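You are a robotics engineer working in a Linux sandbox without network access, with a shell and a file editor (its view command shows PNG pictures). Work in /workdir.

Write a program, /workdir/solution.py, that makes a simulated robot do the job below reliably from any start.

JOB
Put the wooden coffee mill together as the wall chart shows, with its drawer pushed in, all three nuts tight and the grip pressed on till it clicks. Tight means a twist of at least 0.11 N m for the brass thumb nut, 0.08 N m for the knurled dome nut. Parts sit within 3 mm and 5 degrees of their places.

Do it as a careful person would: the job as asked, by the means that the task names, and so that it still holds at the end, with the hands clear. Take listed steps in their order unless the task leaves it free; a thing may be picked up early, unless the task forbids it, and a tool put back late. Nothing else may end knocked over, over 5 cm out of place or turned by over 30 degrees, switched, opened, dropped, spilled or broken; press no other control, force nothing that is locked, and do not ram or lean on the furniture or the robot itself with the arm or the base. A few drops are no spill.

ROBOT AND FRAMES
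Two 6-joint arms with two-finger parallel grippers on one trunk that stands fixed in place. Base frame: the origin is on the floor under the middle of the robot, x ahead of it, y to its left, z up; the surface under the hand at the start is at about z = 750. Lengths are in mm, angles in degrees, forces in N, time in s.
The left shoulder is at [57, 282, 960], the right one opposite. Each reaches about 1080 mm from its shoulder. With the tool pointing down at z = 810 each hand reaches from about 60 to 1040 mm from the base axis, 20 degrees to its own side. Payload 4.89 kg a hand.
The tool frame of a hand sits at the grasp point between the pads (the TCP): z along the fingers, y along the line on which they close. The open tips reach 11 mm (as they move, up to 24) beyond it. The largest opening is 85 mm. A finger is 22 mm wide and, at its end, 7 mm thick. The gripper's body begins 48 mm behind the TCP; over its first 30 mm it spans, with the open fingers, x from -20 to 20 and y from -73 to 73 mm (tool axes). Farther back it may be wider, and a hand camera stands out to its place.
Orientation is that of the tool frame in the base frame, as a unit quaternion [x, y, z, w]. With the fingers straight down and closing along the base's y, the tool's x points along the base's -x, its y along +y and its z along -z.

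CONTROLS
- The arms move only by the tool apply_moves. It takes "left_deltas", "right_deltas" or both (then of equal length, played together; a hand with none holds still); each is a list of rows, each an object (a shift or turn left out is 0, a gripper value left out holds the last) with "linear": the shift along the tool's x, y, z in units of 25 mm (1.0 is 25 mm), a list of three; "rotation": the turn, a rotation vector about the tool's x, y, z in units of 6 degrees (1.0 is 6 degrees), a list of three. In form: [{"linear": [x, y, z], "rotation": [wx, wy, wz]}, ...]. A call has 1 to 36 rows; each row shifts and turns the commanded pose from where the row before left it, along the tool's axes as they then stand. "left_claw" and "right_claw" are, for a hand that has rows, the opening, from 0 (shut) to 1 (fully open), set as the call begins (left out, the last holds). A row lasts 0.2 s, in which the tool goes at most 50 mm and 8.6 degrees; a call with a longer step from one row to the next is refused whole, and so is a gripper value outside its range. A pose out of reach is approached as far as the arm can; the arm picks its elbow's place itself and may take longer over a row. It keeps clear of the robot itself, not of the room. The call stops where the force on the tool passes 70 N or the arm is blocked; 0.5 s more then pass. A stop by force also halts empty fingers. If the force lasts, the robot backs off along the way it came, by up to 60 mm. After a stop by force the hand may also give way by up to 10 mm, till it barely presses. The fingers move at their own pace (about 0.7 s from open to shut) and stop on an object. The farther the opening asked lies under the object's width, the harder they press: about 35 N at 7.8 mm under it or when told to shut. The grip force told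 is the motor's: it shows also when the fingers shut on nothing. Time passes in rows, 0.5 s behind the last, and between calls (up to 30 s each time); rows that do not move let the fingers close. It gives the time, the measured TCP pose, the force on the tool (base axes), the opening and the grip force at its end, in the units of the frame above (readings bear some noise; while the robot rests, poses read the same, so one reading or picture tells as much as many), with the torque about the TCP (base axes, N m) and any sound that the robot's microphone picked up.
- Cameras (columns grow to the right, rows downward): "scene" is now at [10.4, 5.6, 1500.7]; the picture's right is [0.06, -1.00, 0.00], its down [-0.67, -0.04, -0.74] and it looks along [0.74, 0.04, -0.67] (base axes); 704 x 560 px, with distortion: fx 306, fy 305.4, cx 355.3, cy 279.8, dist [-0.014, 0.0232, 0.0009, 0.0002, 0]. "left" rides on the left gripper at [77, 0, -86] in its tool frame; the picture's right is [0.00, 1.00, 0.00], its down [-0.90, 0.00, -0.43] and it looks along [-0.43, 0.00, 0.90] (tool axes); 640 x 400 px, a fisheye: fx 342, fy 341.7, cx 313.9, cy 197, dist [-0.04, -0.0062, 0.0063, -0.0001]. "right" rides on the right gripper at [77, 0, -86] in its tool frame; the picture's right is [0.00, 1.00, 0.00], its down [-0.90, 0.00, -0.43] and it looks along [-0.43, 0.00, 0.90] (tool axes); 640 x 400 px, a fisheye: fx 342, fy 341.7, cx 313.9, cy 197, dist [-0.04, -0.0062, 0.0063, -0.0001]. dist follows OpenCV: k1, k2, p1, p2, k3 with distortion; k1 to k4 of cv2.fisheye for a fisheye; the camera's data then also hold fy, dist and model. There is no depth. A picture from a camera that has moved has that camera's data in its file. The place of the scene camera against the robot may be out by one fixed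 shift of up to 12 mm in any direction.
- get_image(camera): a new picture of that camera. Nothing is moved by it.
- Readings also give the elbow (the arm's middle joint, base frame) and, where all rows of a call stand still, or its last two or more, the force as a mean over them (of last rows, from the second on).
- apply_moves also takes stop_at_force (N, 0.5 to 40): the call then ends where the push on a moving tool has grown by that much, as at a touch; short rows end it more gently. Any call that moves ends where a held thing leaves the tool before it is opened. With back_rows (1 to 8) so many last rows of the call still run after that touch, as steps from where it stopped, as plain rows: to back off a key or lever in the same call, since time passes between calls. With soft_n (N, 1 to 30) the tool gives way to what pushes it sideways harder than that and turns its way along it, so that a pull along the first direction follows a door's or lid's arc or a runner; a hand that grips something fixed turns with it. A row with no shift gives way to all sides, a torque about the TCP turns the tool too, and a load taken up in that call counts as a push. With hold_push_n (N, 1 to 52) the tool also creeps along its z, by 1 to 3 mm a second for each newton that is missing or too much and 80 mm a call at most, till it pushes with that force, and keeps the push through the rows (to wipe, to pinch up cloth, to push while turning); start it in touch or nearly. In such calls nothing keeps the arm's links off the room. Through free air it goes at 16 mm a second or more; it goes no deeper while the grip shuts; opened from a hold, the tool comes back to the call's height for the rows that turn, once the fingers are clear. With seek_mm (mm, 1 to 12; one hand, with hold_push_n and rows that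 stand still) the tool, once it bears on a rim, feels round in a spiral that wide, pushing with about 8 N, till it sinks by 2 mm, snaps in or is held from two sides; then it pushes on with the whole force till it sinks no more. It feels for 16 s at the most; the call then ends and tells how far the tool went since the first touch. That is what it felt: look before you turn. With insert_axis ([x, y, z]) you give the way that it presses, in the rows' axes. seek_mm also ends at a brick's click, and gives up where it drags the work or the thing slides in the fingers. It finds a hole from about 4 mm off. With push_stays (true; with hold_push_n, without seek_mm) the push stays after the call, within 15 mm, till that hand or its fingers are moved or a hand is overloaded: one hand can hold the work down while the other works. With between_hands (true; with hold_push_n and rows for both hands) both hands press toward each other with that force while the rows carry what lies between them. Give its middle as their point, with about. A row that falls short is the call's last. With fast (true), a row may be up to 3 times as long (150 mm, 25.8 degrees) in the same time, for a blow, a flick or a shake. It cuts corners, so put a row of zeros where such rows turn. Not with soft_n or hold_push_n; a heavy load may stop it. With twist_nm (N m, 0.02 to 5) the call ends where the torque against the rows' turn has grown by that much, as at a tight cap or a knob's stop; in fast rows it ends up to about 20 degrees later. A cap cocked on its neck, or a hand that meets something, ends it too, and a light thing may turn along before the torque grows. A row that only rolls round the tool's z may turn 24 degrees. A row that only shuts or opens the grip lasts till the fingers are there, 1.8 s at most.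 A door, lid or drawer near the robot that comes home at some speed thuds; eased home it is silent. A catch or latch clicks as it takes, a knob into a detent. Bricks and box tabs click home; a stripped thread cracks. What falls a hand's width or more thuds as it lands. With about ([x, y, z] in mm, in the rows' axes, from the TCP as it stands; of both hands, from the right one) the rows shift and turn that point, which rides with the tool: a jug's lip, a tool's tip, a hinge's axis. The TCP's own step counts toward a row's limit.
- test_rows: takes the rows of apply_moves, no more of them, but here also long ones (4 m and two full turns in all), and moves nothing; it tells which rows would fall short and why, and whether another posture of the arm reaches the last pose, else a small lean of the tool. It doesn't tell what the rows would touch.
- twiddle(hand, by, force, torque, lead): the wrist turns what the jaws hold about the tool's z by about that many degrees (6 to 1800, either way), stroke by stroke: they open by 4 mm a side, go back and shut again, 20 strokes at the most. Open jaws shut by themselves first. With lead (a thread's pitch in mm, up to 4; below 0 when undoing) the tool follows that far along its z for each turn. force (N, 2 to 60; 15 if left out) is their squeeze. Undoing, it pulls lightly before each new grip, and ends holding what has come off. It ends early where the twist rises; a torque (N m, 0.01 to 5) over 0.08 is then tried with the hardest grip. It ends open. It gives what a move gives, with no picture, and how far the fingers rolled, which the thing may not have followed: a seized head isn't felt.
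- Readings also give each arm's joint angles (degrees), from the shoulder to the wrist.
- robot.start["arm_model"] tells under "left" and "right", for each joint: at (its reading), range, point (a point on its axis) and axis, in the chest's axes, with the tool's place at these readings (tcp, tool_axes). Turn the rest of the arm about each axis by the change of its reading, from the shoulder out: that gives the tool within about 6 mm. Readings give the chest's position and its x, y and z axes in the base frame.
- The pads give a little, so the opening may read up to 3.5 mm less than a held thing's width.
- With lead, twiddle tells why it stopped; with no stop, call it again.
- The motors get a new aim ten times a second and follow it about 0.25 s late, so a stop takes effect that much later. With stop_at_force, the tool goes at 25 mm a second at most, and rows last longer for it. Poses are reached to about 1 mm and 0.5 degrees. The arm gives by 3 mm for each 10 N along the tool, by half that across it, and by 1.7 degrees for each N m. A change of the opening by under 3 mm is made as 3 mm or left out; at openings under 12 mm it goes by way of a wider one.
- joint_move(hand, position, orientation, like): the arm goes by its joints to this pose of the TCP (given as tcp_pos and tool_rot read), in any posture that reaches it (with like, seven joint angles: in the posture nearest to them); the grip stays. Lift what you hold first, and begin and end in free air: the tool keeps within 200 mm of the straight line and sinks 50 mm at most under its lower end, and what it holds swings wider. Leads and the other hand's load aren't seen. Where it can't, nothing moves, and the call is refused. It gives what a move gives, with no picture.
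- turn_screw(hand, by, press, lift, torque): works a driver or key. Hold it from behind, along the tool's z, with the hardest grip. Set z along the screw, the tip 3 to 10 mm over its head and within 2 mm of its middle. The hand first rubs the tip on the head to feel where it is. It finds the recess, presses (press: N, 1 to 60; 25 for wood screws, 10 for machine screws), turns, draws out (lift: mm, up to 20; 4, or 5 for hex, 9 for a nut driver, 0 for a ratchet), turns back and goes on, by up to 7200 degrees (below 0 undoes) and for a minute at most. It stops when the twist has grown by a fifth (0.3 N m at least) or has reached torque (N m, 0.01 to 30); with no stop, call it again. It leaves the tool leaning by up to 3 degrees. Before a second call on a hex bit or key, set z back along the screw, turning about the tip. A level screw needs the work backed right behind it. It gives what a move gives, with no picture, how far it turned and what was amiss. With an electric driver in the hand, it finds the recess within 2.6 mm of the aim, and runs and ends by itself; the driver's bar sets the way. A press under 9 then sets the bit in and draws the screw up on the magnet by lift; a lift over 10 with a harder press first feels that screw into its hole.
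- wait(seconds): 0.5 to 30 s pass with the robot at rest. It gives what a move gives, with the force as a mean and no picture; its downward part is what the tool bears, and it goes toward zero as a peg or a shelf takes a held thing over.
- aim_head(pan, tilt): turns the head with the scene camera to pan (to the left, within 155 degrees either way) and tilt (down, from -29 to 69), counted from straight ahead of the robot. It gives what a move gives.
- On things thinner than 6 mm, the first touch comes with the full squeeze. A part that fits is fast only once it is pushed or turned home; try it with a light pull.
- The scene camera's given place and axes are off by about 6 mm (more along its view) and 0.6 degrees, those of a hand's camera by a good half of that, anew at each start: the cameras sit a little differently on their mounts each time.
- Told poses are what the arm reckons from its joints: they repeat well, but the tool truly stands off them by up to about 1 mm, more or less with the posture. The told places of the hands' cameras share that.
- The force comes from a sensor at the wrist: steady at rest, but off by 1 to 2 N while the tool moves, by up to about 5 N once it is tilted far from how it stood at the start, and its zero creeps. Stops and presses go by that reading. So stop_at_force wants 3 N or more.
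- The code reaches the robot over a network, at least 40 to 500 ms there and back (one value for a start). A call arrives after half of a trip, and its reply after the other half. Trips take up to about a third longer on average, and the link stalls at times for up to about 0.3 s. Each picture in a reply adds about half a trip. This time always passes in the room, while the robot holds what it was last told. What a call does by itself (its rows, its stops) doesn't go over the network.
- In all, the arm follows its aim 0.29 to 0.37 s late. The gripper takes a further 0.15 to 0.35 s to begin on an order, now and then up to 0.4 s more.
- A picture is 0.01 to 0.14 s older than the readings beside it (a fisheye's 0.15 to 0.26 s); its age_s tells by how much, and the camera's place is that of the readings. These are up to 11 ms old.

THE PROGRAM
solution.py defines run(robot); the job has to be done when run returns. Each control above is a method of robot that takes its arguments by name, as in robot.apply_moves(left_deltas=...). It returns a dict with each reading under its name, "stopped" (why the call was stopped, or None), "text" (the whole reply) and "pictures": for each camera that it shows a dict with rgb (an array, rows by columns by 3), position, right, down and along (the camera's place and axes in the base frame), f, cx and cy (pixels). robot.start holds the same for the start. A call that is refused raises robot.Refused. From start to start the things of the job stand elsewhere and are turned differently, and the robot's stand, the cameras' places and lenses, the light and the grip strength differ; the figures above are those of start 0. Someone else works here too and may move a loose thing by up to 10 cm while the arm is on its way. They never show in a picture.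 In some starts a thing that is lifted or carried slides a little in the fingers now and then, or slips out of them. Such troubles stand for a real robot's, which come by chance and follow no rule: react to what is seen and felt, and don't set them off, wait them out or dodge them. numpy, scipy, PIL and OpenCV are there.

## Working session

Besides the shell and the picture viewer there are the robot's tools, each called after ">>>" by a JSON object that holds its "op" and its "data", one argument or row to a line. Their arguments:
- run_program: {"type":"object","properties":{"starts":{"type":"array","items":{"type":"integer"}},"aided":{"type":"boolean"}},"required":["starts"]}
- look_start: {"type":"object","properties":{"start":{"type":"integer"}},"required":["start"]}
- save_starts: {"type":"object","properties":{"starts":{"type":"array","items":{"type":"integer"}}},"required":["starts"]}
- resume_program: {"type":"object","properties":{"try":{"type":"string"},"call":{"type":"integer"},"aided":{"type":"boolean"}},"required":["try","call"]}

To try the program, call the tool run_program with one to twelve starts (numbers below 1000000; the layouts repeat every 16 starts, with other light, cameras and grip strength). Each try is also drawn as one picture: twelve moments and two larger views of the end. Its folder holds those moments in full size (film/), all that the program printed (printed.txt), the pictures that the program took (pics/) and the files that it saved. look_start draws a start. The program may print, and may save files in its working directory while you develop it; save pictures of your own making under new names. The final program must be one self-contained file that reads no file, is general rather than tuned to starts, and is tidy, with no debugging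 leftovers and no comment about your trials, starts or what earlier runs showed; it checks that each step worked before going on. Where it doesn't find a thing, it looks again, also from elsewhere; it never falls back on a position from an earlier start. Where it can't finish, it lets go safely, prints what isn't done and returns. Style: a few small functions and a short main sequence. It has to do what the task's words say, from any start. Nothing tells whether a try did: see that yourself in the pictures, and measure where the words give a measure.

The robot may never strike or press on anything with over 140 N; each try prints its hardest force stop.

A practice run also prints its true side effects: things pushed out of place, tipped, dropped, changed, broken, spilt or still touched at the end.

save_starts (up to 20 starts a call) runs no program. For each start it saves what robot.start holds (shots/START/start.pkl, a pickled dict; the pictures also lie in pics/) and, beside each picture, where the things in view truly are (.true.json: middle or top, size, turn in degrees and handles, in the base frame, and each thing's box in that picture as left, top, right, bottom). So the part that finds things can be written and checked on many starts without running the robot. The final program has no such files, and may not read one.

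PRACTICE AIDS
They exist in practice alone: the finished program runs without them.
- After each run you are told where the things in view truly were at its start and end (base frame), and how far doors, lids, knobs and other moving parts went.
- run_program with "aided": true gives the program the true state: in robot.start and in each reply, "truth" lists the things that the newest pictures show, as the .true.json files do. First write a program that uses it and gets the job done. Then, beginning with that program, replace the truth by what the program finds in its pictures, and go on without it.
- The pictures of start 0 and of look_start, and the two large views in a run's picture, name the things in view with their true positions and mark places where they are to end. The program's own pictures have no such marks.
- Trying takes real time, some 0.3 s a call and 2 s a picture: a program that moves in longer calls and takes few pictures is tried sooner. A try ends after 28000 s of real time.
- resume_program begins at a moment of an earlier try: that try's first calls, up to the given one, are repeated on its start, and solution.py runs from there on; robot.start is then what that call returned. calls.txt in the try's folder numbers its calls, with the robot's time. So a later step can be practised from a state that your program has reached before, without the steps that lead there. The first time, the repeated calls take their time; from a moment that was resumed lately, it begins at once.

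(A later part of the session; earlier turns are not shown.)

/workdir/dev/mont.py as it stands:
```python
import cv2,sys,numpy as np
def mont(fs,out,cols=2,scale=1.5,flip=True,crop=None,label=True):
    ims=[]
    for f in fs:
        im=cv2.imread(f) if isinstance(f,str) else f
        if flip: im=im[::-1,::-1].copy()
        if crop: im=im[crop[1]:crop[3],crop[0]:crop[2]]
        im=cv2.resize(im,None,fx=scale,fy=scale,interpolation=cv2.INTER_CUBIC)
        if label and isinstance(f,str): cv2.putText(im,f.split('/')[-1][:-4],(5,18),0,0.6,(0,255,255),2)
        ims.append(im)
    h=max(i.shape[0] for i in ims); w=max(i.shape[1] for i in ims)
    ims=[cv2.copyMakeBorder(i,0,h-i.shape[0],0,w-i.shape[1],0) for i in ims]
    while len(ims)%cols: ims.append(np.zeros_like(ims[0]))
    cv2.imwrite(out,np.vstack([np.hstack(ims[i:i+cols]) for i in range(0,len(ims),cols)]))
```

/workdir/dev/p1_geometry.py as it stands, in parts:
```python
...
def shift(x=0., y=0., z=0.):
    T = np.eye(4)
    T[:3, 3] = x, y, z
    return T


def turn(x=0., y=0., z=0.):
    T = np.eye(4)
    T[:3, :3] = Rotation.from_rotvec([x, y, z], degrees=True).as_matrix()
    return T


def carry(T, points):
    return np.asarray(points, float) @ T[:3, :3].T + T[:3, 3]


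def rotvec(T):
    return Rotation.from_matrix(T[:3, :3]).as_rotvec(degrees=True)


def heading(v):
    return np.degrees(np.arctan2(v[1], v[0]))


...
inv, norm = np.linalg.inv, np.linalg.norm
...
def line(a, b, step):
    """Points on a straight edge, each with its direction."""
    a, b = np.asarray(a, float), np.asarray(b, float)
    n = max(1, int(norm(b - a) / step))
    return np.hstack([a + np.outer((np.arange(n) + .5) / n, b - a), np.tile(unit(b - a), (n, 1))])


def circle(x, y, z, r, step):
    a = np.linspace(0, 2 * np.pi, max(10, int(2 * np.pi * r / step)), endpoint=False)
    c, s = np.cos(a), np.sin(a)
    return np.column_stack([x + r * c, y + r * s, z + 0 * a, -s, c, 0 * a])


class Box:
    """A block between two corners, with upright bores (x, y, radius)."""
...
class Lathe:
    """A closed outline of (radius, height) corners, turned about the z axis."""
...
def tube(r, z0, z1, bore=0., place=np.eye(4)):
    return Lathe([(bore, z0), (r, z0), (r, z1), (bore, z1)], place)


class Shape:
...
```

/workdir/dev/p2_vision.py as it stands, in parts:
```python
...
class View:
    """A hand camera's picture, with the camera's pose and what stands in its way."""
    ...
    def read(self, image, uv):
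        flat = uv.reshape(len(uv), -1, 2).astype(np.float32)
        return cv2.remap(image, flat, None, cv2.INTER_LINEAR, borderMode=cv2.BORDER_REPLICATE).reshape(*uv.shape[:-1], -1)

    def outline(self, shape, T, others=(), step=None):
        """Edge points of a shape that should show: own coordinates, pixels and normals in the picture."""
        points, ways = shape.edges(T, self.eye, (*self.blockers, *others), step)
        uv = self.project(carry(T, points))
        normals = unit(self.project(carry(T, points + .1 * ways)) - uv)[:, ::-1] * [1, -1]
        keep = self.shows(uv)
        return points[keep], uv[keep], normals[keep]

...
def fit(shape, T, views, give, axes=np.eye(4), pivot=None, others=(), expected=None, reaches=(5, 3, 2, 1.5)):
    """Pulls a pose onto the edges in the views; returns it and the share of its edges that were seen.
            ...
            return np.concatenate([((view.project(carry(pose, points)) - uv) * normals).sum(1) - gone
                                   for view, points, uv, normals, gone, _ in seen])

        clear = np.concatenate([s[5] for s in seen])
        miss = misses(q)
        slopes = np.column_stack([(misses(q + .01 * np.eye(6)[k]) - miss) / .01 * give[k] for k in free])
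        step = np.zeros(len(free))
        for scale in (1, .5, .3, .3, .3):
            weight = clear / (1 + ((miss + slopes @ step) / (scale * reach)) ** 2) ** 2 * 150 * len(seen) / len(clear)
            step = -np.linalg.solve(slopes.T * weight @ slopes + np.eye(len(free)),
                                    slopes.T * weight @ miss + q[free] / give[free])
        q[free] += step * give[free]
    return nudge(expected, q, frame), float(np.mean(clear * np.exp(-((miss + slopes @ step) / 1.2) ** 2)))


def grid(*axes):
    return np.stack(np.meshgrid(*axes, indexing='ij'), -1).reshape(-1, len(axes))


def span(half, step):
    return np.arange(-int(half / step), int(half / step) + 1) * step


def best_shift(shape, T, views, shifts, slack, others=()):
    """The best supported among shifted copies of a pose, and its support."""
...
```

View /workdir/pics/a.png

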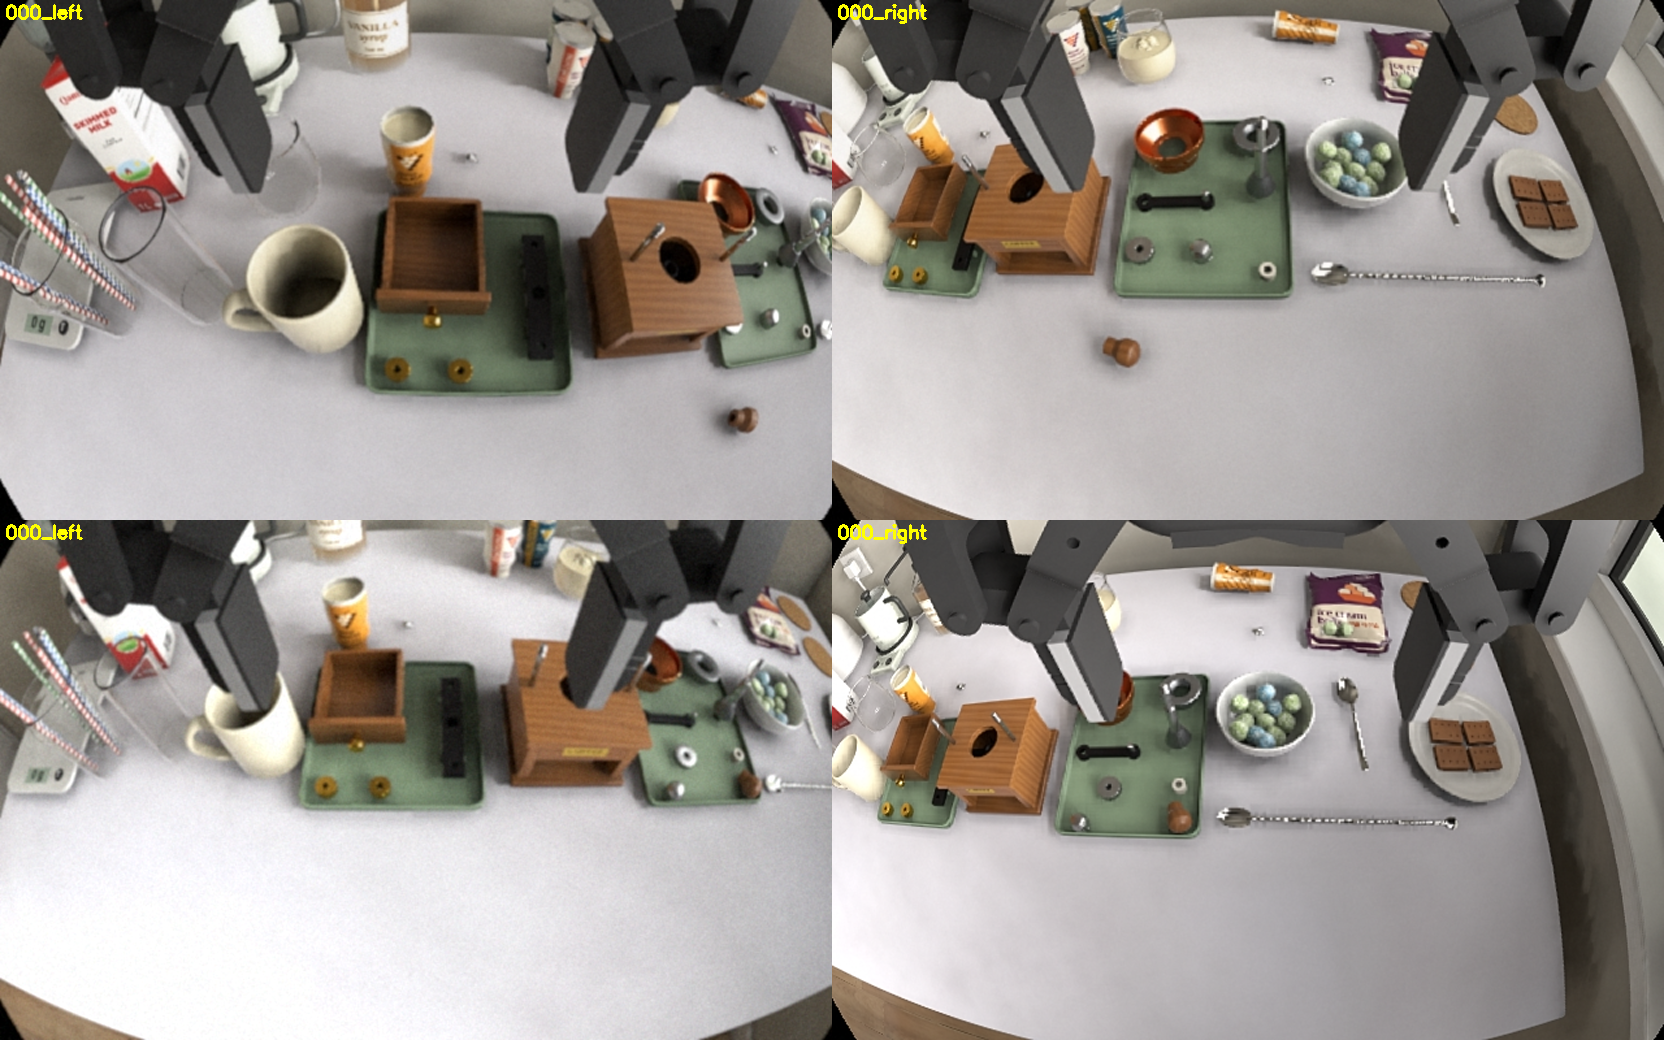

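```bash
cd /workdir/dev; cat > p3_parts.py <<'EOF'

# ---------------------------------------------------------------- the mill and its parts (origin: middle of the underside)

TABLE, TRAY, RIM = 750., 754., 762.
POST = 49.

BODY = Shape(Box([-60, -60, 78], [60, 60, 85], [(0, 0, 21.7)]), Box([-60.5, -60.5, 2], [60.5, 60.5, 11]),
             Box([-55, 44.5, 11], [55, 55, 78]), Box([-55, -44.5, 11], [55, -55, 78]),
             Box([-55, -44.5, 48], [-44, 44.5, 78]), Box([44, -44.5, 11], [55, 44.5, 78]),
             tube(3, 85, 140, place=shift(y=POST)), tube(3, 85, 140, place=shift(y=-POST)))
DRAWER = Shape(Box([-8, -46.75, 0], [0, 46.75, 38.5]), Box([0, 37.5, 0], [92.5, 42.6, 34.5]),
               Box([0, -37.5, 0], [92.5, -42.6, 34.5]), Box([87.5, -37.5, 0], [92.5, 37.5, 34.5]),
               Box([0, -37.5, 0], [87.5, 37.5, 4]),
               Lathe([(0, 0), (3.5, 0), (3.5, 11), (7.5, 12), (7.5, 19), (0, 19)], shift(-8, 0, 19.3) @ turn(y=-90)))
SPINDLE = Shape(Lathe([(0, 0), (4, 0), (4, 13), (15.75, 13), (15.75, 15), (7.75, 37), (6, 37), (6, 79), (4, 79),
                       (4, 119), (0, 119)]))
RING = Shape(Lathe([(17, 0), (21, 0), (21, 12), (27, 12), (27, 21), (15, 21), (10.75, 14)]))
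HOPPER = Shape(Lathe([(28, 0), (30, 0), (30, 13), (39.75, 26.5), (39.75, 38), (37.5, 38), (37.5, 27.5), (23.75, 12.75),
                      (16.5, 12.75), (16.5, 10.5), (28, 10.5)]))
BRIDGE = Shape(Box([-59.5, -11, 0], [59.5, 11, 8], [(0, 0, 6.1), (POST, 0, 3.2), (-POST, 0, 3.2)]))
THUMB_NUT = Shape(Lathe([(3, 0), (7, 0), (7, 5), (10.3, 5), (10.3, 14), (3, 14)]))
SPACER = Shape(tube(8, 0, 12, 4.3))
WHEEL = Shape(tube(14.7, 0, 8.7, 4.1))
CRANK = Shape(tube(10, 0, 8.7, 4.1), Box([8, -5.75, 0], [62, 5.75, 8.25]), tube(8.75, 0, 8.7, place=shift(68)),
              tube(3.5, 8.7, 22, place=shift(68)))
DOME_NUT = Shape(Lathe([(0, 0), (10.7, 0), (10.7, 12.5), (9, 16), (6.5, 18.7), (3, 20), (0, 20)]))
GRIP = Shape(Lathe([(4, 0), (9, 0), (9, 10), (13.3, 17.3), (13.3, 26.8), (9.75, 30.5), (5, 33), (0, 33), (0, 14), (4, 14)]))
EOF
cat > p4_hand.py <<'EOF'

# ---------------------------------------------------------------- the hands

DOWN = turn(y=180)
OPEN = 85.


def tool(yaw, tilt=0., roll=0.):
    """Fingers down, tilted towards the heading yaw; the camera rides on the other side."""
    return turn(z=yaw) @ turn(y=-tilt) @ turn(x=roll) @ DOWN


def fingertip(gap):
    """How far the fingers reach beyond the TCP."""
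    return np.sqrt(57 ** 2 - (gap / 2 - 5.7) ** 2) - 32.7


def gripper(gap):
    g, tip = gap / 2, fingertip(gap)
    finger = [([-11, g, tip - 40], [11, g + 7.5, tip]), ([-13, g + 5, tip - 50], [13, g + 14, tip - 18]),
              ([-20, g, tip - 62], [20, g + 34, tip - 38]), ([-20, 0, -100], [20, 62 + g / 4, tip - 60])]
    return Shape(*[Box(np.multiply(lo, [1, s, 1]), np.multiply(hi, [1, s, 1])) for lo, hi in finger[:3] for s in (-1, 1)],
                 Box([-20, -62 - g / 4, -100], [20, 62 + g / 4, -48]), Box([-38, -45, -200], [38, 45, -78]))


class PadEdges(Shape):
    """The edges of the open pads that the hand's own camera sees."""

    def __init__(self):
        self.middle, self.radius = np.zeros(3), 50
        ends = [((-11, 42.55, -24.5), (-11, 42.55, 9)), ((-9, 42.55, 11), (9, 42.55, 11)), ((11, 43.7, -24.5), (11, 43.7, 9)),
                ((11, 50.05, -24.5), (11, 50.05, 1)), ((11, 44.55, -26.5), (11, 48.55, -26.5))]
        self.lines = np.vstack([line(*np.multiply(pair, [1, s, 1]), 1.) for pair in ends for s in (-1, 1)])

    def edges(self, T, eye, others=(), step=None):
        return self.lines[:, :3], self.lines[:, 3:]


def between(a, b, pace):
    """Poses from a to b, one for each row. The yaw never passes the back, where the wrist would run out."""
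    ends = [np.r_[T[:3, 3], Rotation.from_matrix((T @ DOWN)[:3, :3]).as_euler('ZYX', degrees=True)] for T in (a, b)]
    way = ends[1] - ends[0]
    n = int(max(norm(way[:3]) / pace, norm(way[3:]) / min(7.5, pace))) + 1
    return [shift(*q[:3]) @ tool(q[3], -q[4], q[5]) for q in ends[0] + np.outer(np.arange(1, n + 1) / n, way)]


class Hand:
    def __init__(self, robot, side):
        self.robot, self.side, self.outward = robot, side, 1 if side == 'left' else -1
        self.note(robot.start)
        self.aim = self.pose
        self.calibrate(robot.start['pictures'][side])

    def note(self, reply):
        self.pose = shift(*reply[self.side + '_tcp_pos'])
        self.pose[:3, :3] = Rotation.from_quat(reply[self.side + '_tool_rot']).as_matrix()
        self.gap, self.force = reply[self.side + '_finger_gap'], np.array(reply[self.side + '_force'])
        return reply

    def calibrate(self, picture):
        """Finds how the camera really sits on the hand from where the open pads show."""
        told = shift(*picture['position'])
        told[:3, :3] = Rotation.from_matrix(np.column_stack([picture[k] for k in ('right', 'down', 'along')])).as_matrix()
        told = inv(self.pose) @ told
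        self.white = np.median(picture['rgb'][60:160, 200:440].reshape(-1, 3), 0)
        pads, views = PadEdges(), [View(picture, told, self.white)]
        T, _ = best_shift(pads, np.eye(4), views, grid(span(8, 1), span(8, 1), span(16, 1.5)) @ told[:3, :3].T, 2)
        T, _ = fit(pads, T, views, [4, 4, 6, .3, .3, .3], told, told[:3, 3], expected=np.eye(4))
        self.mount = inv(T) @ told

    def look(self):
        picture = self.note(self.robot.get_image(camera=self.side))['pictures'][self.side]
        return View(picture, self.pose @ self.mount, self.white, [(gripper(self.gap), self.pose)])

    def stretch(self, T):
        """How far the arm has to stretch for a pose, as a share of its length."""
        wrist = carry(T, [0, 0, -242]) - [60, 420 * self.outward, 960]
        return np.hypot(np.sqrt(max(wrist[0] ** 2 + wrist[1] ** 2 - 134 ** 2, 0)) - 100, wrist[2]) / 817

    def move(self, *goals, pace=45., gap=None, **options):
        """Goes through the poses; tells whether the hand got to the last one unhindered."""
        path = [self.aim]
        for goal in goals:
            path += between(path[-1], goal, pace)
        if gap is not None:
            options[self.side + '_claw'] = float(np.clip(gap / OPEN, 0, 1))
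        for first in range(0, len(path) - 1, 36):
            piece = path[first:first + 37]
            steps = [inv(a) @ b for a, b in zip(piece, piece[1:])]
            options[self.side + '_deltas'] = [{'linear': (s[:3, 3] / 25).tolist(), 'rotation': (rotvec(s) / 6).tolist()}
                                              for s in steps]
            self.reply = self.note(self.robot.apply_moves(**options))
            self.aim = piece[-1]
            if self.reply['stopped'] or 'hold_push_n' in options or norm((self.pose - self.aim)[:3, 3]) > 5:
                self.aim = self.pose
                return False
        return True

    def fingers(self, gap):
        self.move(self.aim, gap=gap)
EOF
cat > x_tools.py <<'EOF'

# ---- development only
import pickle, os
np.set_printoptions(precision=2, suppress=True, linewidth=170)
class Spy:
    def __init__(s, robot, base=0):
        s.robot, s.start, s.n, s.last, s.pics = robot, robot.start, base, robot.start, []
        s.Refused = robot.Refused
    def __getattr__(s, name):
        def call(**k):
            r = getattr(s.robot, name)(**k); s.n += 1; s.last = r
            if name != 'get_image' and (r.get('stopped') or name != 'apply_moves' or 'hold_push_n' in k):
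                print('   #%d %s' % (s.n, name), {a: b for a, b in k.items() if 'deltas' not in a}, '|', r.get('stopped'), '|', extra(r['text']))
            elif 'sound' in r['text'].lower() or 'heard' in r['text'].lower(): print('   #%d' % s.n, extra(r['text']))
            return r
        return call
def extra(text):
    return ' / '.join(l for l in text.split('\n') if l.strip() and not l.startswith(('left_', 'right_', 'chest', 'head pan', 't:')))[:600]
def P(T): return '%s %s' % (T[:3, 3].round(2), rotvec(T).round(2))
def say(tag, h): print('#%d t=%.0f' % (h.robot.n, h.robot.last['t']), tag, h.side, h.pose[:3, 3], 'err', (h.pose - h.aim)[:3, 3], 'F', h.force, 'gap', h.gap)
def truth(robot, *names):
    for t in robot.last.get('truth', []) if isinstance(robot.last.get('truth', []), list) else robot.last['truth']['things']:
        if any(n in t['name'] for n in names): print('      truth', t['name'], t['centre'], t['foot_top_z'], t['yaw'], t['tilt'])
def overlay(v, items, name, scale=2):
    im = cv2.resize((255 * np.clip(v.colour[..., ::-1] * .8, 0, 1) ** .65).astype(np.uint8), None, fx=scale, fy=scale, interpolation=cv2.INTER_CUBIC)
    for k, (s, T) in enumerate(items):
        for q in v.outline(s, T, [(a, b) for a, b in items if b is not T])[1]:
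            cv2.circle(im, tuple(((q + .5) * scale - .5).round().astype(int)), 1, [(255, 0, 255), (255, 255, 0), (0, 255, 0)][min(k, 2)], -1)
    cv2.imwrite(name + '.png', im)
def save_state(name, robot, hands, **more):
    pickle.dump(dict(n=robot.n, hands={h.side: {k: v for k, v in h.__dict__.items() if k not in ('robot', 'reply')} for h in hands}, **more), open(name + '.pkl', 'wb'))
    print('STATE', name, 'at call', robot.n)
def load_state(path, robot):
    d = pickle.load(open(path, 'rb')); robot = Spy(robot, d['n']); hands = []
    for side in ('left', 'right'):
        h = Hand.__new__(Hand); h.__dict__.update(d['hands'][side]); h.robot = robot; hands.append(h)
    return robot, hands[0], hands[1], d
EOF
cat > e5.py <<'EOF'

def run(robot):
    robot = Spy(robot)
    L, R = Hand(robot, 'left'), Hand(robot, 'right')
    mill = shift(690, 20, 750)
    R.move(shift(590, -10, 980) @ tool(0))
    v = R.look(); mill, sc = fit(BODY, mill, [v], [5, 5, 0, 0, 0, 3]); print(P(mill), sc)
    g = mill @ shift(-39.5, 0, 73 + fingertip(41)) @ tool(90)
    R.move(shift(z=70) @ g, gap=56)
    v = R.look(); mill, sc = fit(BODY, mill, [v], [5, 5, 0, 0, 0, 3]); print(P(mill), sc)
    overlay(v, [(BODY, mill)], 'o1')
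    g = mill @ shift(-39.5, 0, 73 + fingertip(41)) @ tool(90)
    R.move(shift(z=20) @ g); R.move(g, pace=4, stop_at_force=6); say('down', R)
    R.fingers(0); say('shut', R)
    for k in range(1, 3):
        R.move(shift(-50 * k, 10 * k) @ g, pace=10); say('pull', R)
    mill = R.pose @ inv(g) @ mill
    R.fingers(56); R.move(shift(z=70) @ R.aim)
    v = R.look(); print('expected', P(mill)); mill[:3, :3] = turn(z=heading(mill[:3, 0]))[:3, :3]; mill[2, 3] = 750
    mill, sc = fit(BODY, mill, [v], [5, 5, 0, 0, 0, 3]); print(P(mill), sc); truth(robot, 'body', 'grip')
    R.move(shift(z=50) @ R.aim, shift(560, -260, 1000) @ tool(0))
    # drawer
    d = shift(683.5, 228, 754) @ turn(z=-2)
    hold = shift(15, -40, 16) @ tool(0, 25) @ shift(z=-fingertip(5))
    L.move(shift(z=70) @ d @ hold, gap=40)
    v = L.look(); d0 = d
    d, _ = best_shift(DRAWER, d, [v], grid(span(40, 2), span(40, 2), [0]), 2)
    d, sc = fit(DRAWER, d, [v], [5, 5, 0, 0, 0, 3]); print('drawer', P(d), sc); truth(robot, 'drawer')
    overlay(v, [(DRAWER, d)], 'o2')
    L.move(shift(z=30) @ d @ hold, gap=22); L.move(d @ hold, pace=4, stop_at_force=6); say('down', L)
    L.fingers(0); say('shut', L)
    held = inv(L.pose) @ d
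    L.move(shift(z=15) @ L.aim, pace=8); L.move(shift(z=45) @ L.aim); say('lifted', L)
    v = L.look(); T, sc = fit(DRAWER, L.pose @ held, [v], [2, 2, 2, 2, 2, 2]); print('in hand', P(inv(L.pose @ held) @ T), sc); truth(robot, 'drawer')
    overlay(v, [(DRAWER, T)], 'o3')
    held = inv(L.pose) @ T
    front = mill @ shift(-55 - 92.5 - 15, 0, 12.5) @ inv(held)
    via = L.aim.copy(); via[0, 3] = front[0, 3]
    L.move(via, shift(z=40) @ front, front); say('front', L)
    v = L.look(); T, sc = fit(DRAWER, L.pose @ held, [v], [2, 2, 2, 2, 2, 2]); print('in hand', P(inv(L.pose @ held) @ T), sc)
    m2, sc = fit(BODY, mill, [v], [3, 3, 1, 0, 0, 2], others=[(DRAWER, T)]); print('mill', P(m2), sc); truth(robot, 'drawer', 'body')
    overlay(v, [(DRAWER, T), (BODY, m2)], 'o4')
    save_state('s1', robot, (L, R), mill=mill, held=held)
    ok = L.move(mill @ shift(-55 - 32, 0, 12.5) @ inv(held), pace=4, stop_at_force=4); say('in', L)
    v = L.look(); truth(robot, 'drawer', 'body')
    L.fingers(20); L.move(shift(-25, 0, 50) @ L.aim, pace=15); say('released', L)
    v = L.look(); truth(robot, 'drawer', 'body'); overlay(v, [(BODY, mill)], 'o5')
    push = lambda x: mill @ shift(x, 0, 27) @ tool(0, 30) @ shift(z=-24)
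    L.move(shift(z=30) @ push(-135), gap=0); L.move(push(-135))
    save_state('s2', robot, (L, R), mill=mill)
    L.move(push(-85), pace=3, stop_at_force=4); say('pushed', L); print(P(inv(mill) @ L.pose @ shift(z=24)))
    L.move(shift(-20, 0, 30) @ L.aim, gap=60)
    v = L.look(); truth(robot, 'drawer', 'body'); overlay(v, [(DRAWER, mill @ shift(-55, 0, 11)), (BODY, mill)], 'o6')
    save_state('s3', robot, (L, R), mill=mill)
EOF
cat p1_geometry.py p2_vision.py p3_parts.py p4_hand.py x_tools.py e5.py > ../solution.py
```

```text
(no output)
```

>>> {"op": "run_program", "data": {
  "starts": [11],
  "aided": true
}}

```text
start 11: the program crashed; ended at 3 s after 2 calls; force stops 0; side effects: none; picture: runs/007_start11/film.png
truly, at the start (base frame, mm): coffee mill body middle [690.0, 20.0, 820.0], turned -90.0 degrees; grounds drawer middle [716.0, 227.0, 773.0], turned -92.0 degrees; black bridge middle [689.0, 134.0, 765.0], turned -2.0 degrees; mill spindle middle [727.0, -215.0, 813.0], turned -90.0 degrees; grinding ring middle [799.0, -211.0, 764.0], turned -90.0 degrees; copper hopper middle [787.0, -113.0, 773.0], turned -90.0 degrees; white spacer middle [630.0, -221.0, 760.0], turned -60.0 degrees; setting wheel middle [655.0, -91.0, 758.0], turned 100.0 degrees; mill crank middle [714.0, -123.0, 765.0], turned -90.0 degrees; brass thumb nut middle [623.0, 258.0, 761.0], turned -92.0 degrees; brass thumb nut middle [621.0, 206.0, 761.0], turned -92.0 degrees; knurled dome nut middle [652.0, -155.0, 764.0], turned -135.0 degrees; wooden crank grip middle [547.0, -85.0, 763.0], turned -107.0 degrees; mug middle [670.0, 345.0, 797.0], turned 110.0 degrees; left mill tray middle [691.0, 194.0, 756.0], turned -92.0 degrees; opened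 yoghurt bottle middle [815.0, 250.0, 799.0], turned 80.0 degrees
truly, at the end (base frame, mm): coffee mill body middle [690.0, 20.0, 820.0], turned -90.0 degrees; grounds drawer middle [716.0, 227.0, 773.0], turned -92.0 degrees; black bridge middle [689.0, 134.0, 765.0], turned -2.0 degrees; mill spindle middle [727.0, -215.0, 813.0], turned -90.0 degrees; grinding ring middle [799.0, -211.0, 764.0], turned -90.0 degrees; copper hopper middle [787.0, -113.0, 773.0], turned -90.0 degrees; white spacer middle [630.0, -221.0, 760.0], turned -60.0 degrees; setting wheel middle [655.0, -91.0, 758.0], turned 100.0 degrees; mill crank middle [714.0, -123.0, 765.0], turned -90.0 degrees; brass thumb nut middle [623.0, 258.0, 761.0], turned -92.0 degrees; brass thumb nut middle [621.0, 206.0, 761.0], turned -92.0 degrees; knurled dome nut middle [652.0, -155.0, 764.0], turned -135.0 degrees; wooden crank grip middle [547.0, -85.0, 763.0], turned -107.0 degrees; mug middle [670.0, 345.0, 797.0], turned 110.0 degrees; right mill tray middle [719.0, -157.0, 759.0], turned -90.0 degrees; left mill tray middle [691.0, 194.0, 756.0], turned -92.0 degrees
Traceback (most recent call last):
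  File "solution.py", line 437, in run
    v = R.look(); mill, sc = fit(BODY, mill, [v], [5, 5, 0, 0, 0, 3]); print(P(mill), sc)
  File "solution.py", line 365, in look
    picture = self.note(self.robot.get_image(camera=self.side))['pictures'][self.side]
              ~~~~~~~~~^^^^^^^^^^^^^^^^^^^^^^^^^^^^^^^^^^^^^^^^
  File "solution.py", line 348, in note
    self.pose = shift(*reply[self.side + '_tcp_pos'])
                       ~~~~~^^^^^^^^^^^^^^^^^^^^^^^^
KeyError: 'right_tcp_pos'
```

>>> {"op": "run_program", "data": {
  "starts": [11],
  "aided": true
}}

```text
start 11: the program ran to its end; ended at 63 s after 33 calls; force stops 0; side effects: none; picture: runs/008_start11/film.png
truly, at the start (base frame, mm): coffee mill body middle [690.0, 20.0, 820.0], turned -90.0 degrees; grounds drawer middle [716.0, 227.0, 773.0], turned -92.0 degrees; black bridge middle [689.0, 134.0, 765.0], turned -2.0 degrees; mill spindle middle [727.0, -215.0, 813.0], turned -90.0 degrees; grinding ring middle [799.0, -211.0, 764.0], turned -90.0 degrees; copper hopper middle [787.0, -113.0, 773.0], turned -90.0 degrees; white spacer middle [630.0, -221.0, 760.0], turned -60.0 degrees; setting wheel middle [655.0, -91.0, 758.0], turned 100.0 degrees; mill crank middle [714.0, -123.0, 765.0], turned -90.0 degrees; brass thumb nut middle [623.0, 258.0, 761.0], turned -92.0 degrees; brass thumb nut middle [621.0, 206.0, 761.0], turned -92.0 degrees; knurled dome nut middle [652.0, -155.0, 764.0], turned -135.0 degrees; wooden crank grip middle [547.0, -85.0, 763.0], turned -107.0 degrees; mug middle [670.0, 345.0, 797.0], turned 110.0 degrees; left mill tray middle [691.0, 194.0, 756.0], turned -92.0 degrees; opened yoghurt bottle middle [815.0, 250.0, 799.0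], turned 80.0 degrees
truly, at the end (base frame, mm): coffee mill body middle [593.0, 40.0, 820.0], turned -87.0 degrees; grounds drawer middle [572.0, 38.0, 781.0], turned -87.0 degrees; black bridge middle [689.0, 134.0, 765.0], turned -2.0 degrees; mill spindle middle [727.0, -215.0, 813.0], turned -90.0 degrees; grinding ring middle [799.0, -211.0, 764.0], turned -90.0 degrees; copper hopper middle [787.0, -113.0, 773.0], turned -90.0 degrees; white spacer middle [630.0, -221.0, 760.0], turned -60.0 degrees; setting wheel middle [655.0, -91.0, 758.0], turned 100.0 degrees; mill crank middle [714.0, -123.0, 765.0], turned -90.0 degrees; brass thumb nut middle [623.0, 258.0, 761.0], turned -92.0 degrees; brass thumb nut middle [621.0, 206.0, 761.0], turned -92.0 degrees; knurled dome nut middle [652.0, -155.0, 764.0], turned -135.0 degrees; wooden crank grip middle [547.0, -85.0, 763.0], turned -107.0 degrees; blue ice cream ball middle [713.0, -320.0, 779.0], turned -10.0 degrees; green ice cream ball middle [731.0, -288.0, 779.0], turned -50.0 degrees; bar spoon middle [625.0, -410.0, 754.0], turned 88.0 degrees

      truth grounds drawer [716.0, 227.0, 773.0] [754.0, 793.0] -92.0 0
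   #17 apply_moves {'stop_at_force': 6} | stopped in row 8 (left hand): the force on the tool changed by as much as was asked; the commanded pose now lies on the row's line, as far along as the tool got | left joints allow a turn about the tool's z of: [180.0, -160.0] / stopped in row 8 (left hand): the force on the tool changed by as much as was asked; the commanded pose now lies on the row's line, as far along as the tool got
#17 t=34 down left [686.6 187.5 803.3] err [0. 0. 0.] F [ 1.  -1.5 -0.6] gap 22.1
#18 t=36 shut left [686.6 187.6 803.6] err [0.  0.1 0.3] F [ 0.6 -1.5 -0.3] gap 4.8
#20 t=39 lifted left [686.5 187.4 864. ] err [-0.1 -0.1  0.7] F [ 0.5 -0.7 -0.6] gap 4.8
in hand [1.42 0.03 0.26] [-1.02  0.74 -0.92] 0.5674702090906296
      truth grounds drawer [711.0, 227.0, 834.0] [814.0, 854.0] -92.0 0
#22 t=43 front left [435.5  -9.8 812.2] err [ 0.7  -1.83  1.03] F [ 1.2 -1.1 -0.1] gap 4.8
in hand [ 0.64  0.17 -0.33] [ 0.28 -0.03  0.25] 0.5868320935021324
mill [592.77  40.62 749.88] [0.   0.   2.76] 0.6233134487626584
      truth coffee mill body [592.0, 40.0, 820.0] [750.0, 891.0] -87.0 0
      truth grounds drawer [457.0, 33.0, 783.0] [762.0, 804.0] -86.0 1
STATE s1 at call 23
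#24 t=49 in left [511.1  -6.2 812. ] err [ 0.9  -2.08  0.83] F [-1.   0.2 -0.6] gap 5.3
      truth coffee mill body [592.0, 40.0, 820.0] [750.0, 891.0] -87.0 0
      truth grounds drawer [533.0, 36.0, 783.0] [762.0, 803.0] -86.0 1
#27 t=53 released left [486.   -6.6 862.7] err [ 0.8  -2.48  1.53] F [ 0.9 -1.4  0.2] gap 20.0
      truth coffee mill body [592.0, 40.0, 820.0] [750.0, 891.0] -87.0 0
      truth grounds drawer [533.0, 36.0, 781.0] [762.0, 801.0] -86.0 0
STATE s2 at call 30
   #31 apply_moves {'stop_at_force': 4} | stopped in row 17 (left hand): the force on the tool changed by as much as was asked; the commanded pose now lies on the row's line, as far along as the tool got | left joints allow a turn about the tool's z of: [210.0, -140.0] / stopped in row 17 (left hand): the force on the tool changed by as much as was asked; the commanded pose now lies on the row's line, as far along as the tool got
#31 t=61 pushed left [489.5  33.  797.9] err [0. 0. 0.] F [ 0.7 -1.7  0.2] gap 0.0
[-90.45  -2.35  27.13] [ -0.22 149.95   0.22]
      truth coffee mill body [593.0, 40.0, 820.0] [750.0, 891.0] -87.0 0
      truth grounds drawer [572.0, 38.0, 781.0] [762.0, 801.0] -87.0 0
STATE s3 at call 33
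```

```bash
cd /workdir/dev; cut -c1-260 ../runs/008_start11/printed.txt | head -16; python3 -c "
from mont import mont
mont(['../runs/008_start11/o%d.png'%i for i in (1,2,4,6)],'../pics/a.png',2,.7)
"
```

```text
[689.43  20.32 750.  ] [0.   0.   0.03] 0.732453404093808
[689.51  20.4  750.  ] [0.   0.   0.31] 0.6988836652838192
#6 t=12 down right [650.2  21.2 845.3] err [ 0.19  1.01 -0.05] F [ 0.4 -0.1  0.2] gap 55.9
#7 t=14 shut right [649.4  20.5 845.5] err [-0.61  0.31  0.15] F [-1.1 -3.5  2.7] gap 39.1
#8 t=17 pull right [602.4  30.5 844.7] err [ 2.39  0.31 -0.65] F [ 5.  -0.1 -0.2] gap 39.6
#9 t=19 pull right [552.   40.  844.4] err [ 1.99 -0.19 -0.95] F [ 3.7 -1.2 -0.2] gap 39.6
expected [591.5   39.84 749.06] [-0.16  0.    0.16]
[591.71  40.65 750.  ] [0.   0.   2.92] 0.7026006050916311
      truth coffee mill body [592.0, 40.0, 820.0] [750.0, 891.0] -87.0 0
      truth wooden crank grip [547.0, -85.0, 763.0] [750.0, 777.0] -107.0 91
drawer [683.09 227.44 754.  ] [ 0.    0.   -1.75] 0.6341553052010894
      truth grounds drawer [716.0, 227.0, 773.0] [754.0, 793.0] -92.0 0
   #17 apply_moves {'stop_at_force': 6} | stopped in row 8 (left hand): the force on the tool changed by as much as was asked; the commanded pose now lies on the row's line, as far along as the tool got | left joints allow a turn about the tool's z of: [180.0,
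#17 t=34 down left [686.6 187.5 803.3] err [0. 0. 0.] F [ 1.  -1.5 -0.6] gap 22.1
#18 t=36 shut left [686.6 187.6 803.6] err [0.  0.1 0.3] F [ 0.6 -1.5 -0.3] gap 4.8
#20 t=39 lifted left [686.5 187.4 864. ] err [-0.1 -0.1  0.7] F [ 0.5 -0.7 -0.6] gap 4.8
```

View /workdir/pics/a.png

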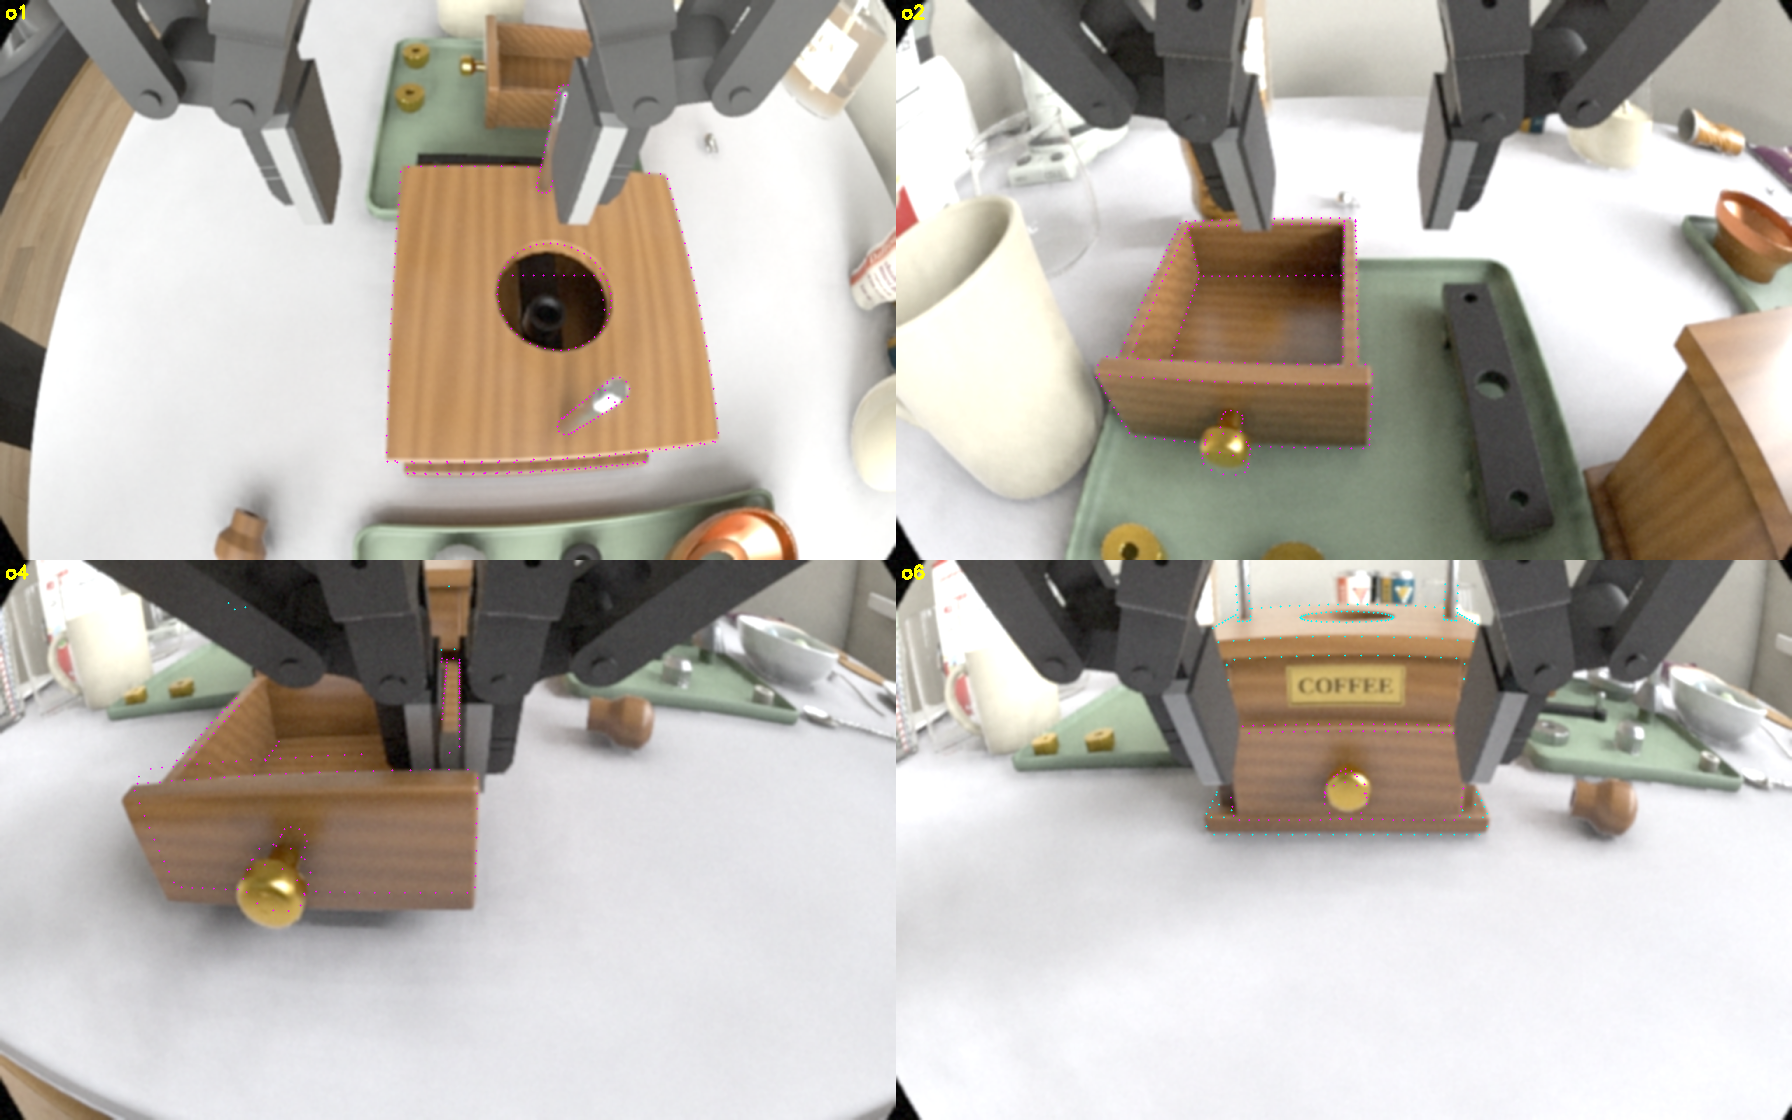

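```bash
cd /workdir/dev; python3 - <<'EOF'
s=open('p4_hand.py').read()
s=s.replace("""            self.aim = piece[-1]
            if self.reply['stopped'] or 'hold_push_n' in options or norm((self.pose - self.aim)[:3, 3]) > 5:
                self.aim = self.pose
                return False
        return True
""","""            self.aim = min(piece, key=lambda T: norm((T - self.pose)[:3, 3])) if self.reply['stopped'] else piece[-1]
            short = (self.pose - self.aim)[:3, 3]
            if norm(short) > .7:
                self.aim = shift(*short) @ self.aim
            if norm(rotvec(inv(self.aim) @ self.pose)) > 1.5:
                self.aim = self.pose
            if self.reply['stopped'] or norm(short) > 8:
                return False
        return True
""")
open('p4_hand.py','w').write(s)
s=open('p2_vision.py').read()
s=s.replace("weight = clear / (1 + ((miss + slopes @ step) / (scale * reach)) ** 2) ** 2 * 150 * len(seen) / len(clear)","weight = clear / (1 + ((miss + slopes @ step) / (scale * reach)) ** 2) ** 2 * min(1, 150 / len(clear))")
open('p2_vision.py','w').write(s)
s=open('x_tools.py').read()
s=s.replace("'|', r.get('stopped'), '|', extra(r['text']))","'|', extra(r['text']))").replace("'head pan', 't:')))[:600]","'head pan', 't:', 'left joints', 'right joints'))).replace('the force on the tool changed by as much as was asked; the commanded pose now lies on the row\\'s line, as far along as the tool got', 'touch')[:600]")
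s=s.replace("for t in robot.last.get('truth', []) if isinstance(robot.last.get('truth', []), list) else robot.last['truth']['things']:","for t in robot.last.get('truth', []):")
open('x_tools.py','w').write(s)
EOF
cat > x_exp.py <<'EOF'

def xtake(h, shape, T, width, depth, ori, name, give=(4, 4, 0, 0, 0, 0), at=(0, 0), high=930, extra_gap=14):
    gap = min(85, width + extra_gap)
    grasp = lambda T: shift(*carry(T, [*at, depth])) @ ori @ shift(z=-fingertip(width))
    top = shape.hull[:, 2].max() - depth
    hover = shift(z=top + 25) @ grasp(T)
    up = lambda T: shift(z=max(0, high - T[2, 3])) @ T
    h.move(up(h.aim), up(hover), hover, gap=gap)
    v = h.look(); T, _ = best_shift(shape, T, [v], grid(span(10, 1), span(10, 1), [0]), 2); T, sc = fit(shape, T, [v], give); print(name, P(T), round(sc, 2)); truth(h.robot, name)
    overlay(v, [(shape, T)], name + '_a')
    h.move(shift(z=top + 6) @ grasp(T)); h.move(grasp(T), pace=5, stop_at_force=6); say('down', h)
    h.fingers(0); say('shut', h)
    held = inv(h.pose) @ T
    h.move(shift(z=20) @ h.aim, pace=10); h.move(shift(z=25) @ h.aim)
    return xheld(h, shape, held, name + '_b', name)

def xheld(h, shape, held, tag, name, v=None):
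    v = v or h.look()
    T, sc = fit(shape, h.pose @ held, [v], [1, 1, 1, .5, 1.5, .5], axes=h.pose); print('   in hand', P(inv(h.pose @ held) @ T), round(sc, 2), 'at', T[:3, 3]); truth(h.robot, name)
    overlay(v, [(shape, T)], tag)
    return inv(h.pose) @ T

def xput(h, shape, held, mill, seat, entry, name, others=(), high=950, yaw=None, seek=True, push=12):
    """seat: pose in the mill frame; entry: height above the seat at which the part is still free."""
    if yaw is not None:
        seat = seat @ turn(z=yaw - heading((mill @ seat @ inv(held))[:3, 1]) + 90)
    goal = lambda dz: shift(z=dz) @ mill @ seat @ inv(held)
    up = lambda T: shift(z=max(0, high - T[2, 3])) @ T
    h.move(up(h.aim), up(goal(entry + 12)), goal(entry + 12)); print('   stretch %.3f' % h.stretch(h.aim))
    v = h.look(); held = xheld(h, shape, held, name + '_c', name, v)
    mill, sc = fit(BODY, mill, [v], [2, 2, 0, 0, 0, 2], others=[(shape, h.pose @ held)] + [(s, mill @ T) for s, T in others]); print('   mill', P(mill), round(sc, 2)); truth(h.robot, 'body')
    overlay(v, [(shape, h.pose @ held), (BODY, mill)] + [(s, mill @ T) for s, T in others], name + '_c')
    h.move(goal(entry + 2), pace=10); say('over', h); print('   rel', P(inv(mill) @ h.pose @ held))
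    for k in range(2):
        h.move(goal(-3), pace=4, stop_at_force=5); say('touch', h); rel = inv(mill) @ h.pose @ held; print('   rel', P(rel))
        if rel[2, 3] < seat[2, 3] + 2.5 or not seek: break
        h.move(h.aim, hold_push_n=push, seek_mm=3, insert_axis=(-h.aim[2, :3]).tolist()); say('seek', h); print('   rel', P(inv(mill) @ h.pose @ held))
    return mill, held

def xleave(h, gap, rise, items, name):
    h.fingers(gap); h.move(shift(z=rise) @ h.aim, pace=15); v = h.look(); truth(h.robot, name, 'body'); overlay(v, items, name + '_d')
EOF
cat > e6.py <<'EOF'

def run(robot):
    robot, L, R, d = load_state('/workdir/runs/008_start11/s3.pkl', robot); mill = d['mill']
    L.move(shift(z=60) @ L.aim, shift(520, 280, 960) @ tool(0))
    held = xtake(R, SPINDLE, shift(727, -215, 754), 12, 58, tool(90), 'spindle', give=(4, 4, 0, 2, 2, 0))
    mill, held = xput(R, SPINDLE, held, mill, shift(z=52), 36, 'spindle', high=940)
    done = [(SPINDLE, shift(z=52))]
    xleave(R, 30, 70, [(s, mill @ T) for s, T in done] + [(BODY, mill)], 'spindle')
    save_state('s4', robot, (L, R), mill=mill)
    held = xtake(R, RING, shift(799, -211, 754), 54, 11, tool(0, 25), 'ring')
    mill, held = xput(R, RING, held, mill, shift(z=73), 100, 'ring', done, high=975, yaw=90)
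    done = [(RING, shift(z=73))] + done
    xleave(R, 66, 100, [(s, mill @ T) for s, T in done] + [(BODY, mill)], 'ring')
    save_state('s5', robot, (L, R), mill=mill)
    held = xtake(R, HOPPER, shift(787, -113, 754), 79.5, 22, tool(0, 25), 'hopper', high=960)
    mill, held = xput(R, HOPPER, held, mill, shift(z=85), 88, 'hopper', done, high=975, yaw=90)
    done = [(HOPPER, shift(z=85))] + done
    xleave(R, 85, 80, [(s, mill @ T) for s, T in done] + [(BODY, mill)], 'hopper')
    save_state('s6', robot, (L, R), mill=mill)
EOF
cat p1_geometry.py p2_vision.py p3_parts.py p4_hand.py x_tools.py x_exp.py e6.py > ../solution.py; tail -3 ../runs/008_start11/calls.txt | cut -c1-200
```

```text
31 60.7 s apply_moves
32 62.7 s apply_moves
33 63.0 s get_image
```

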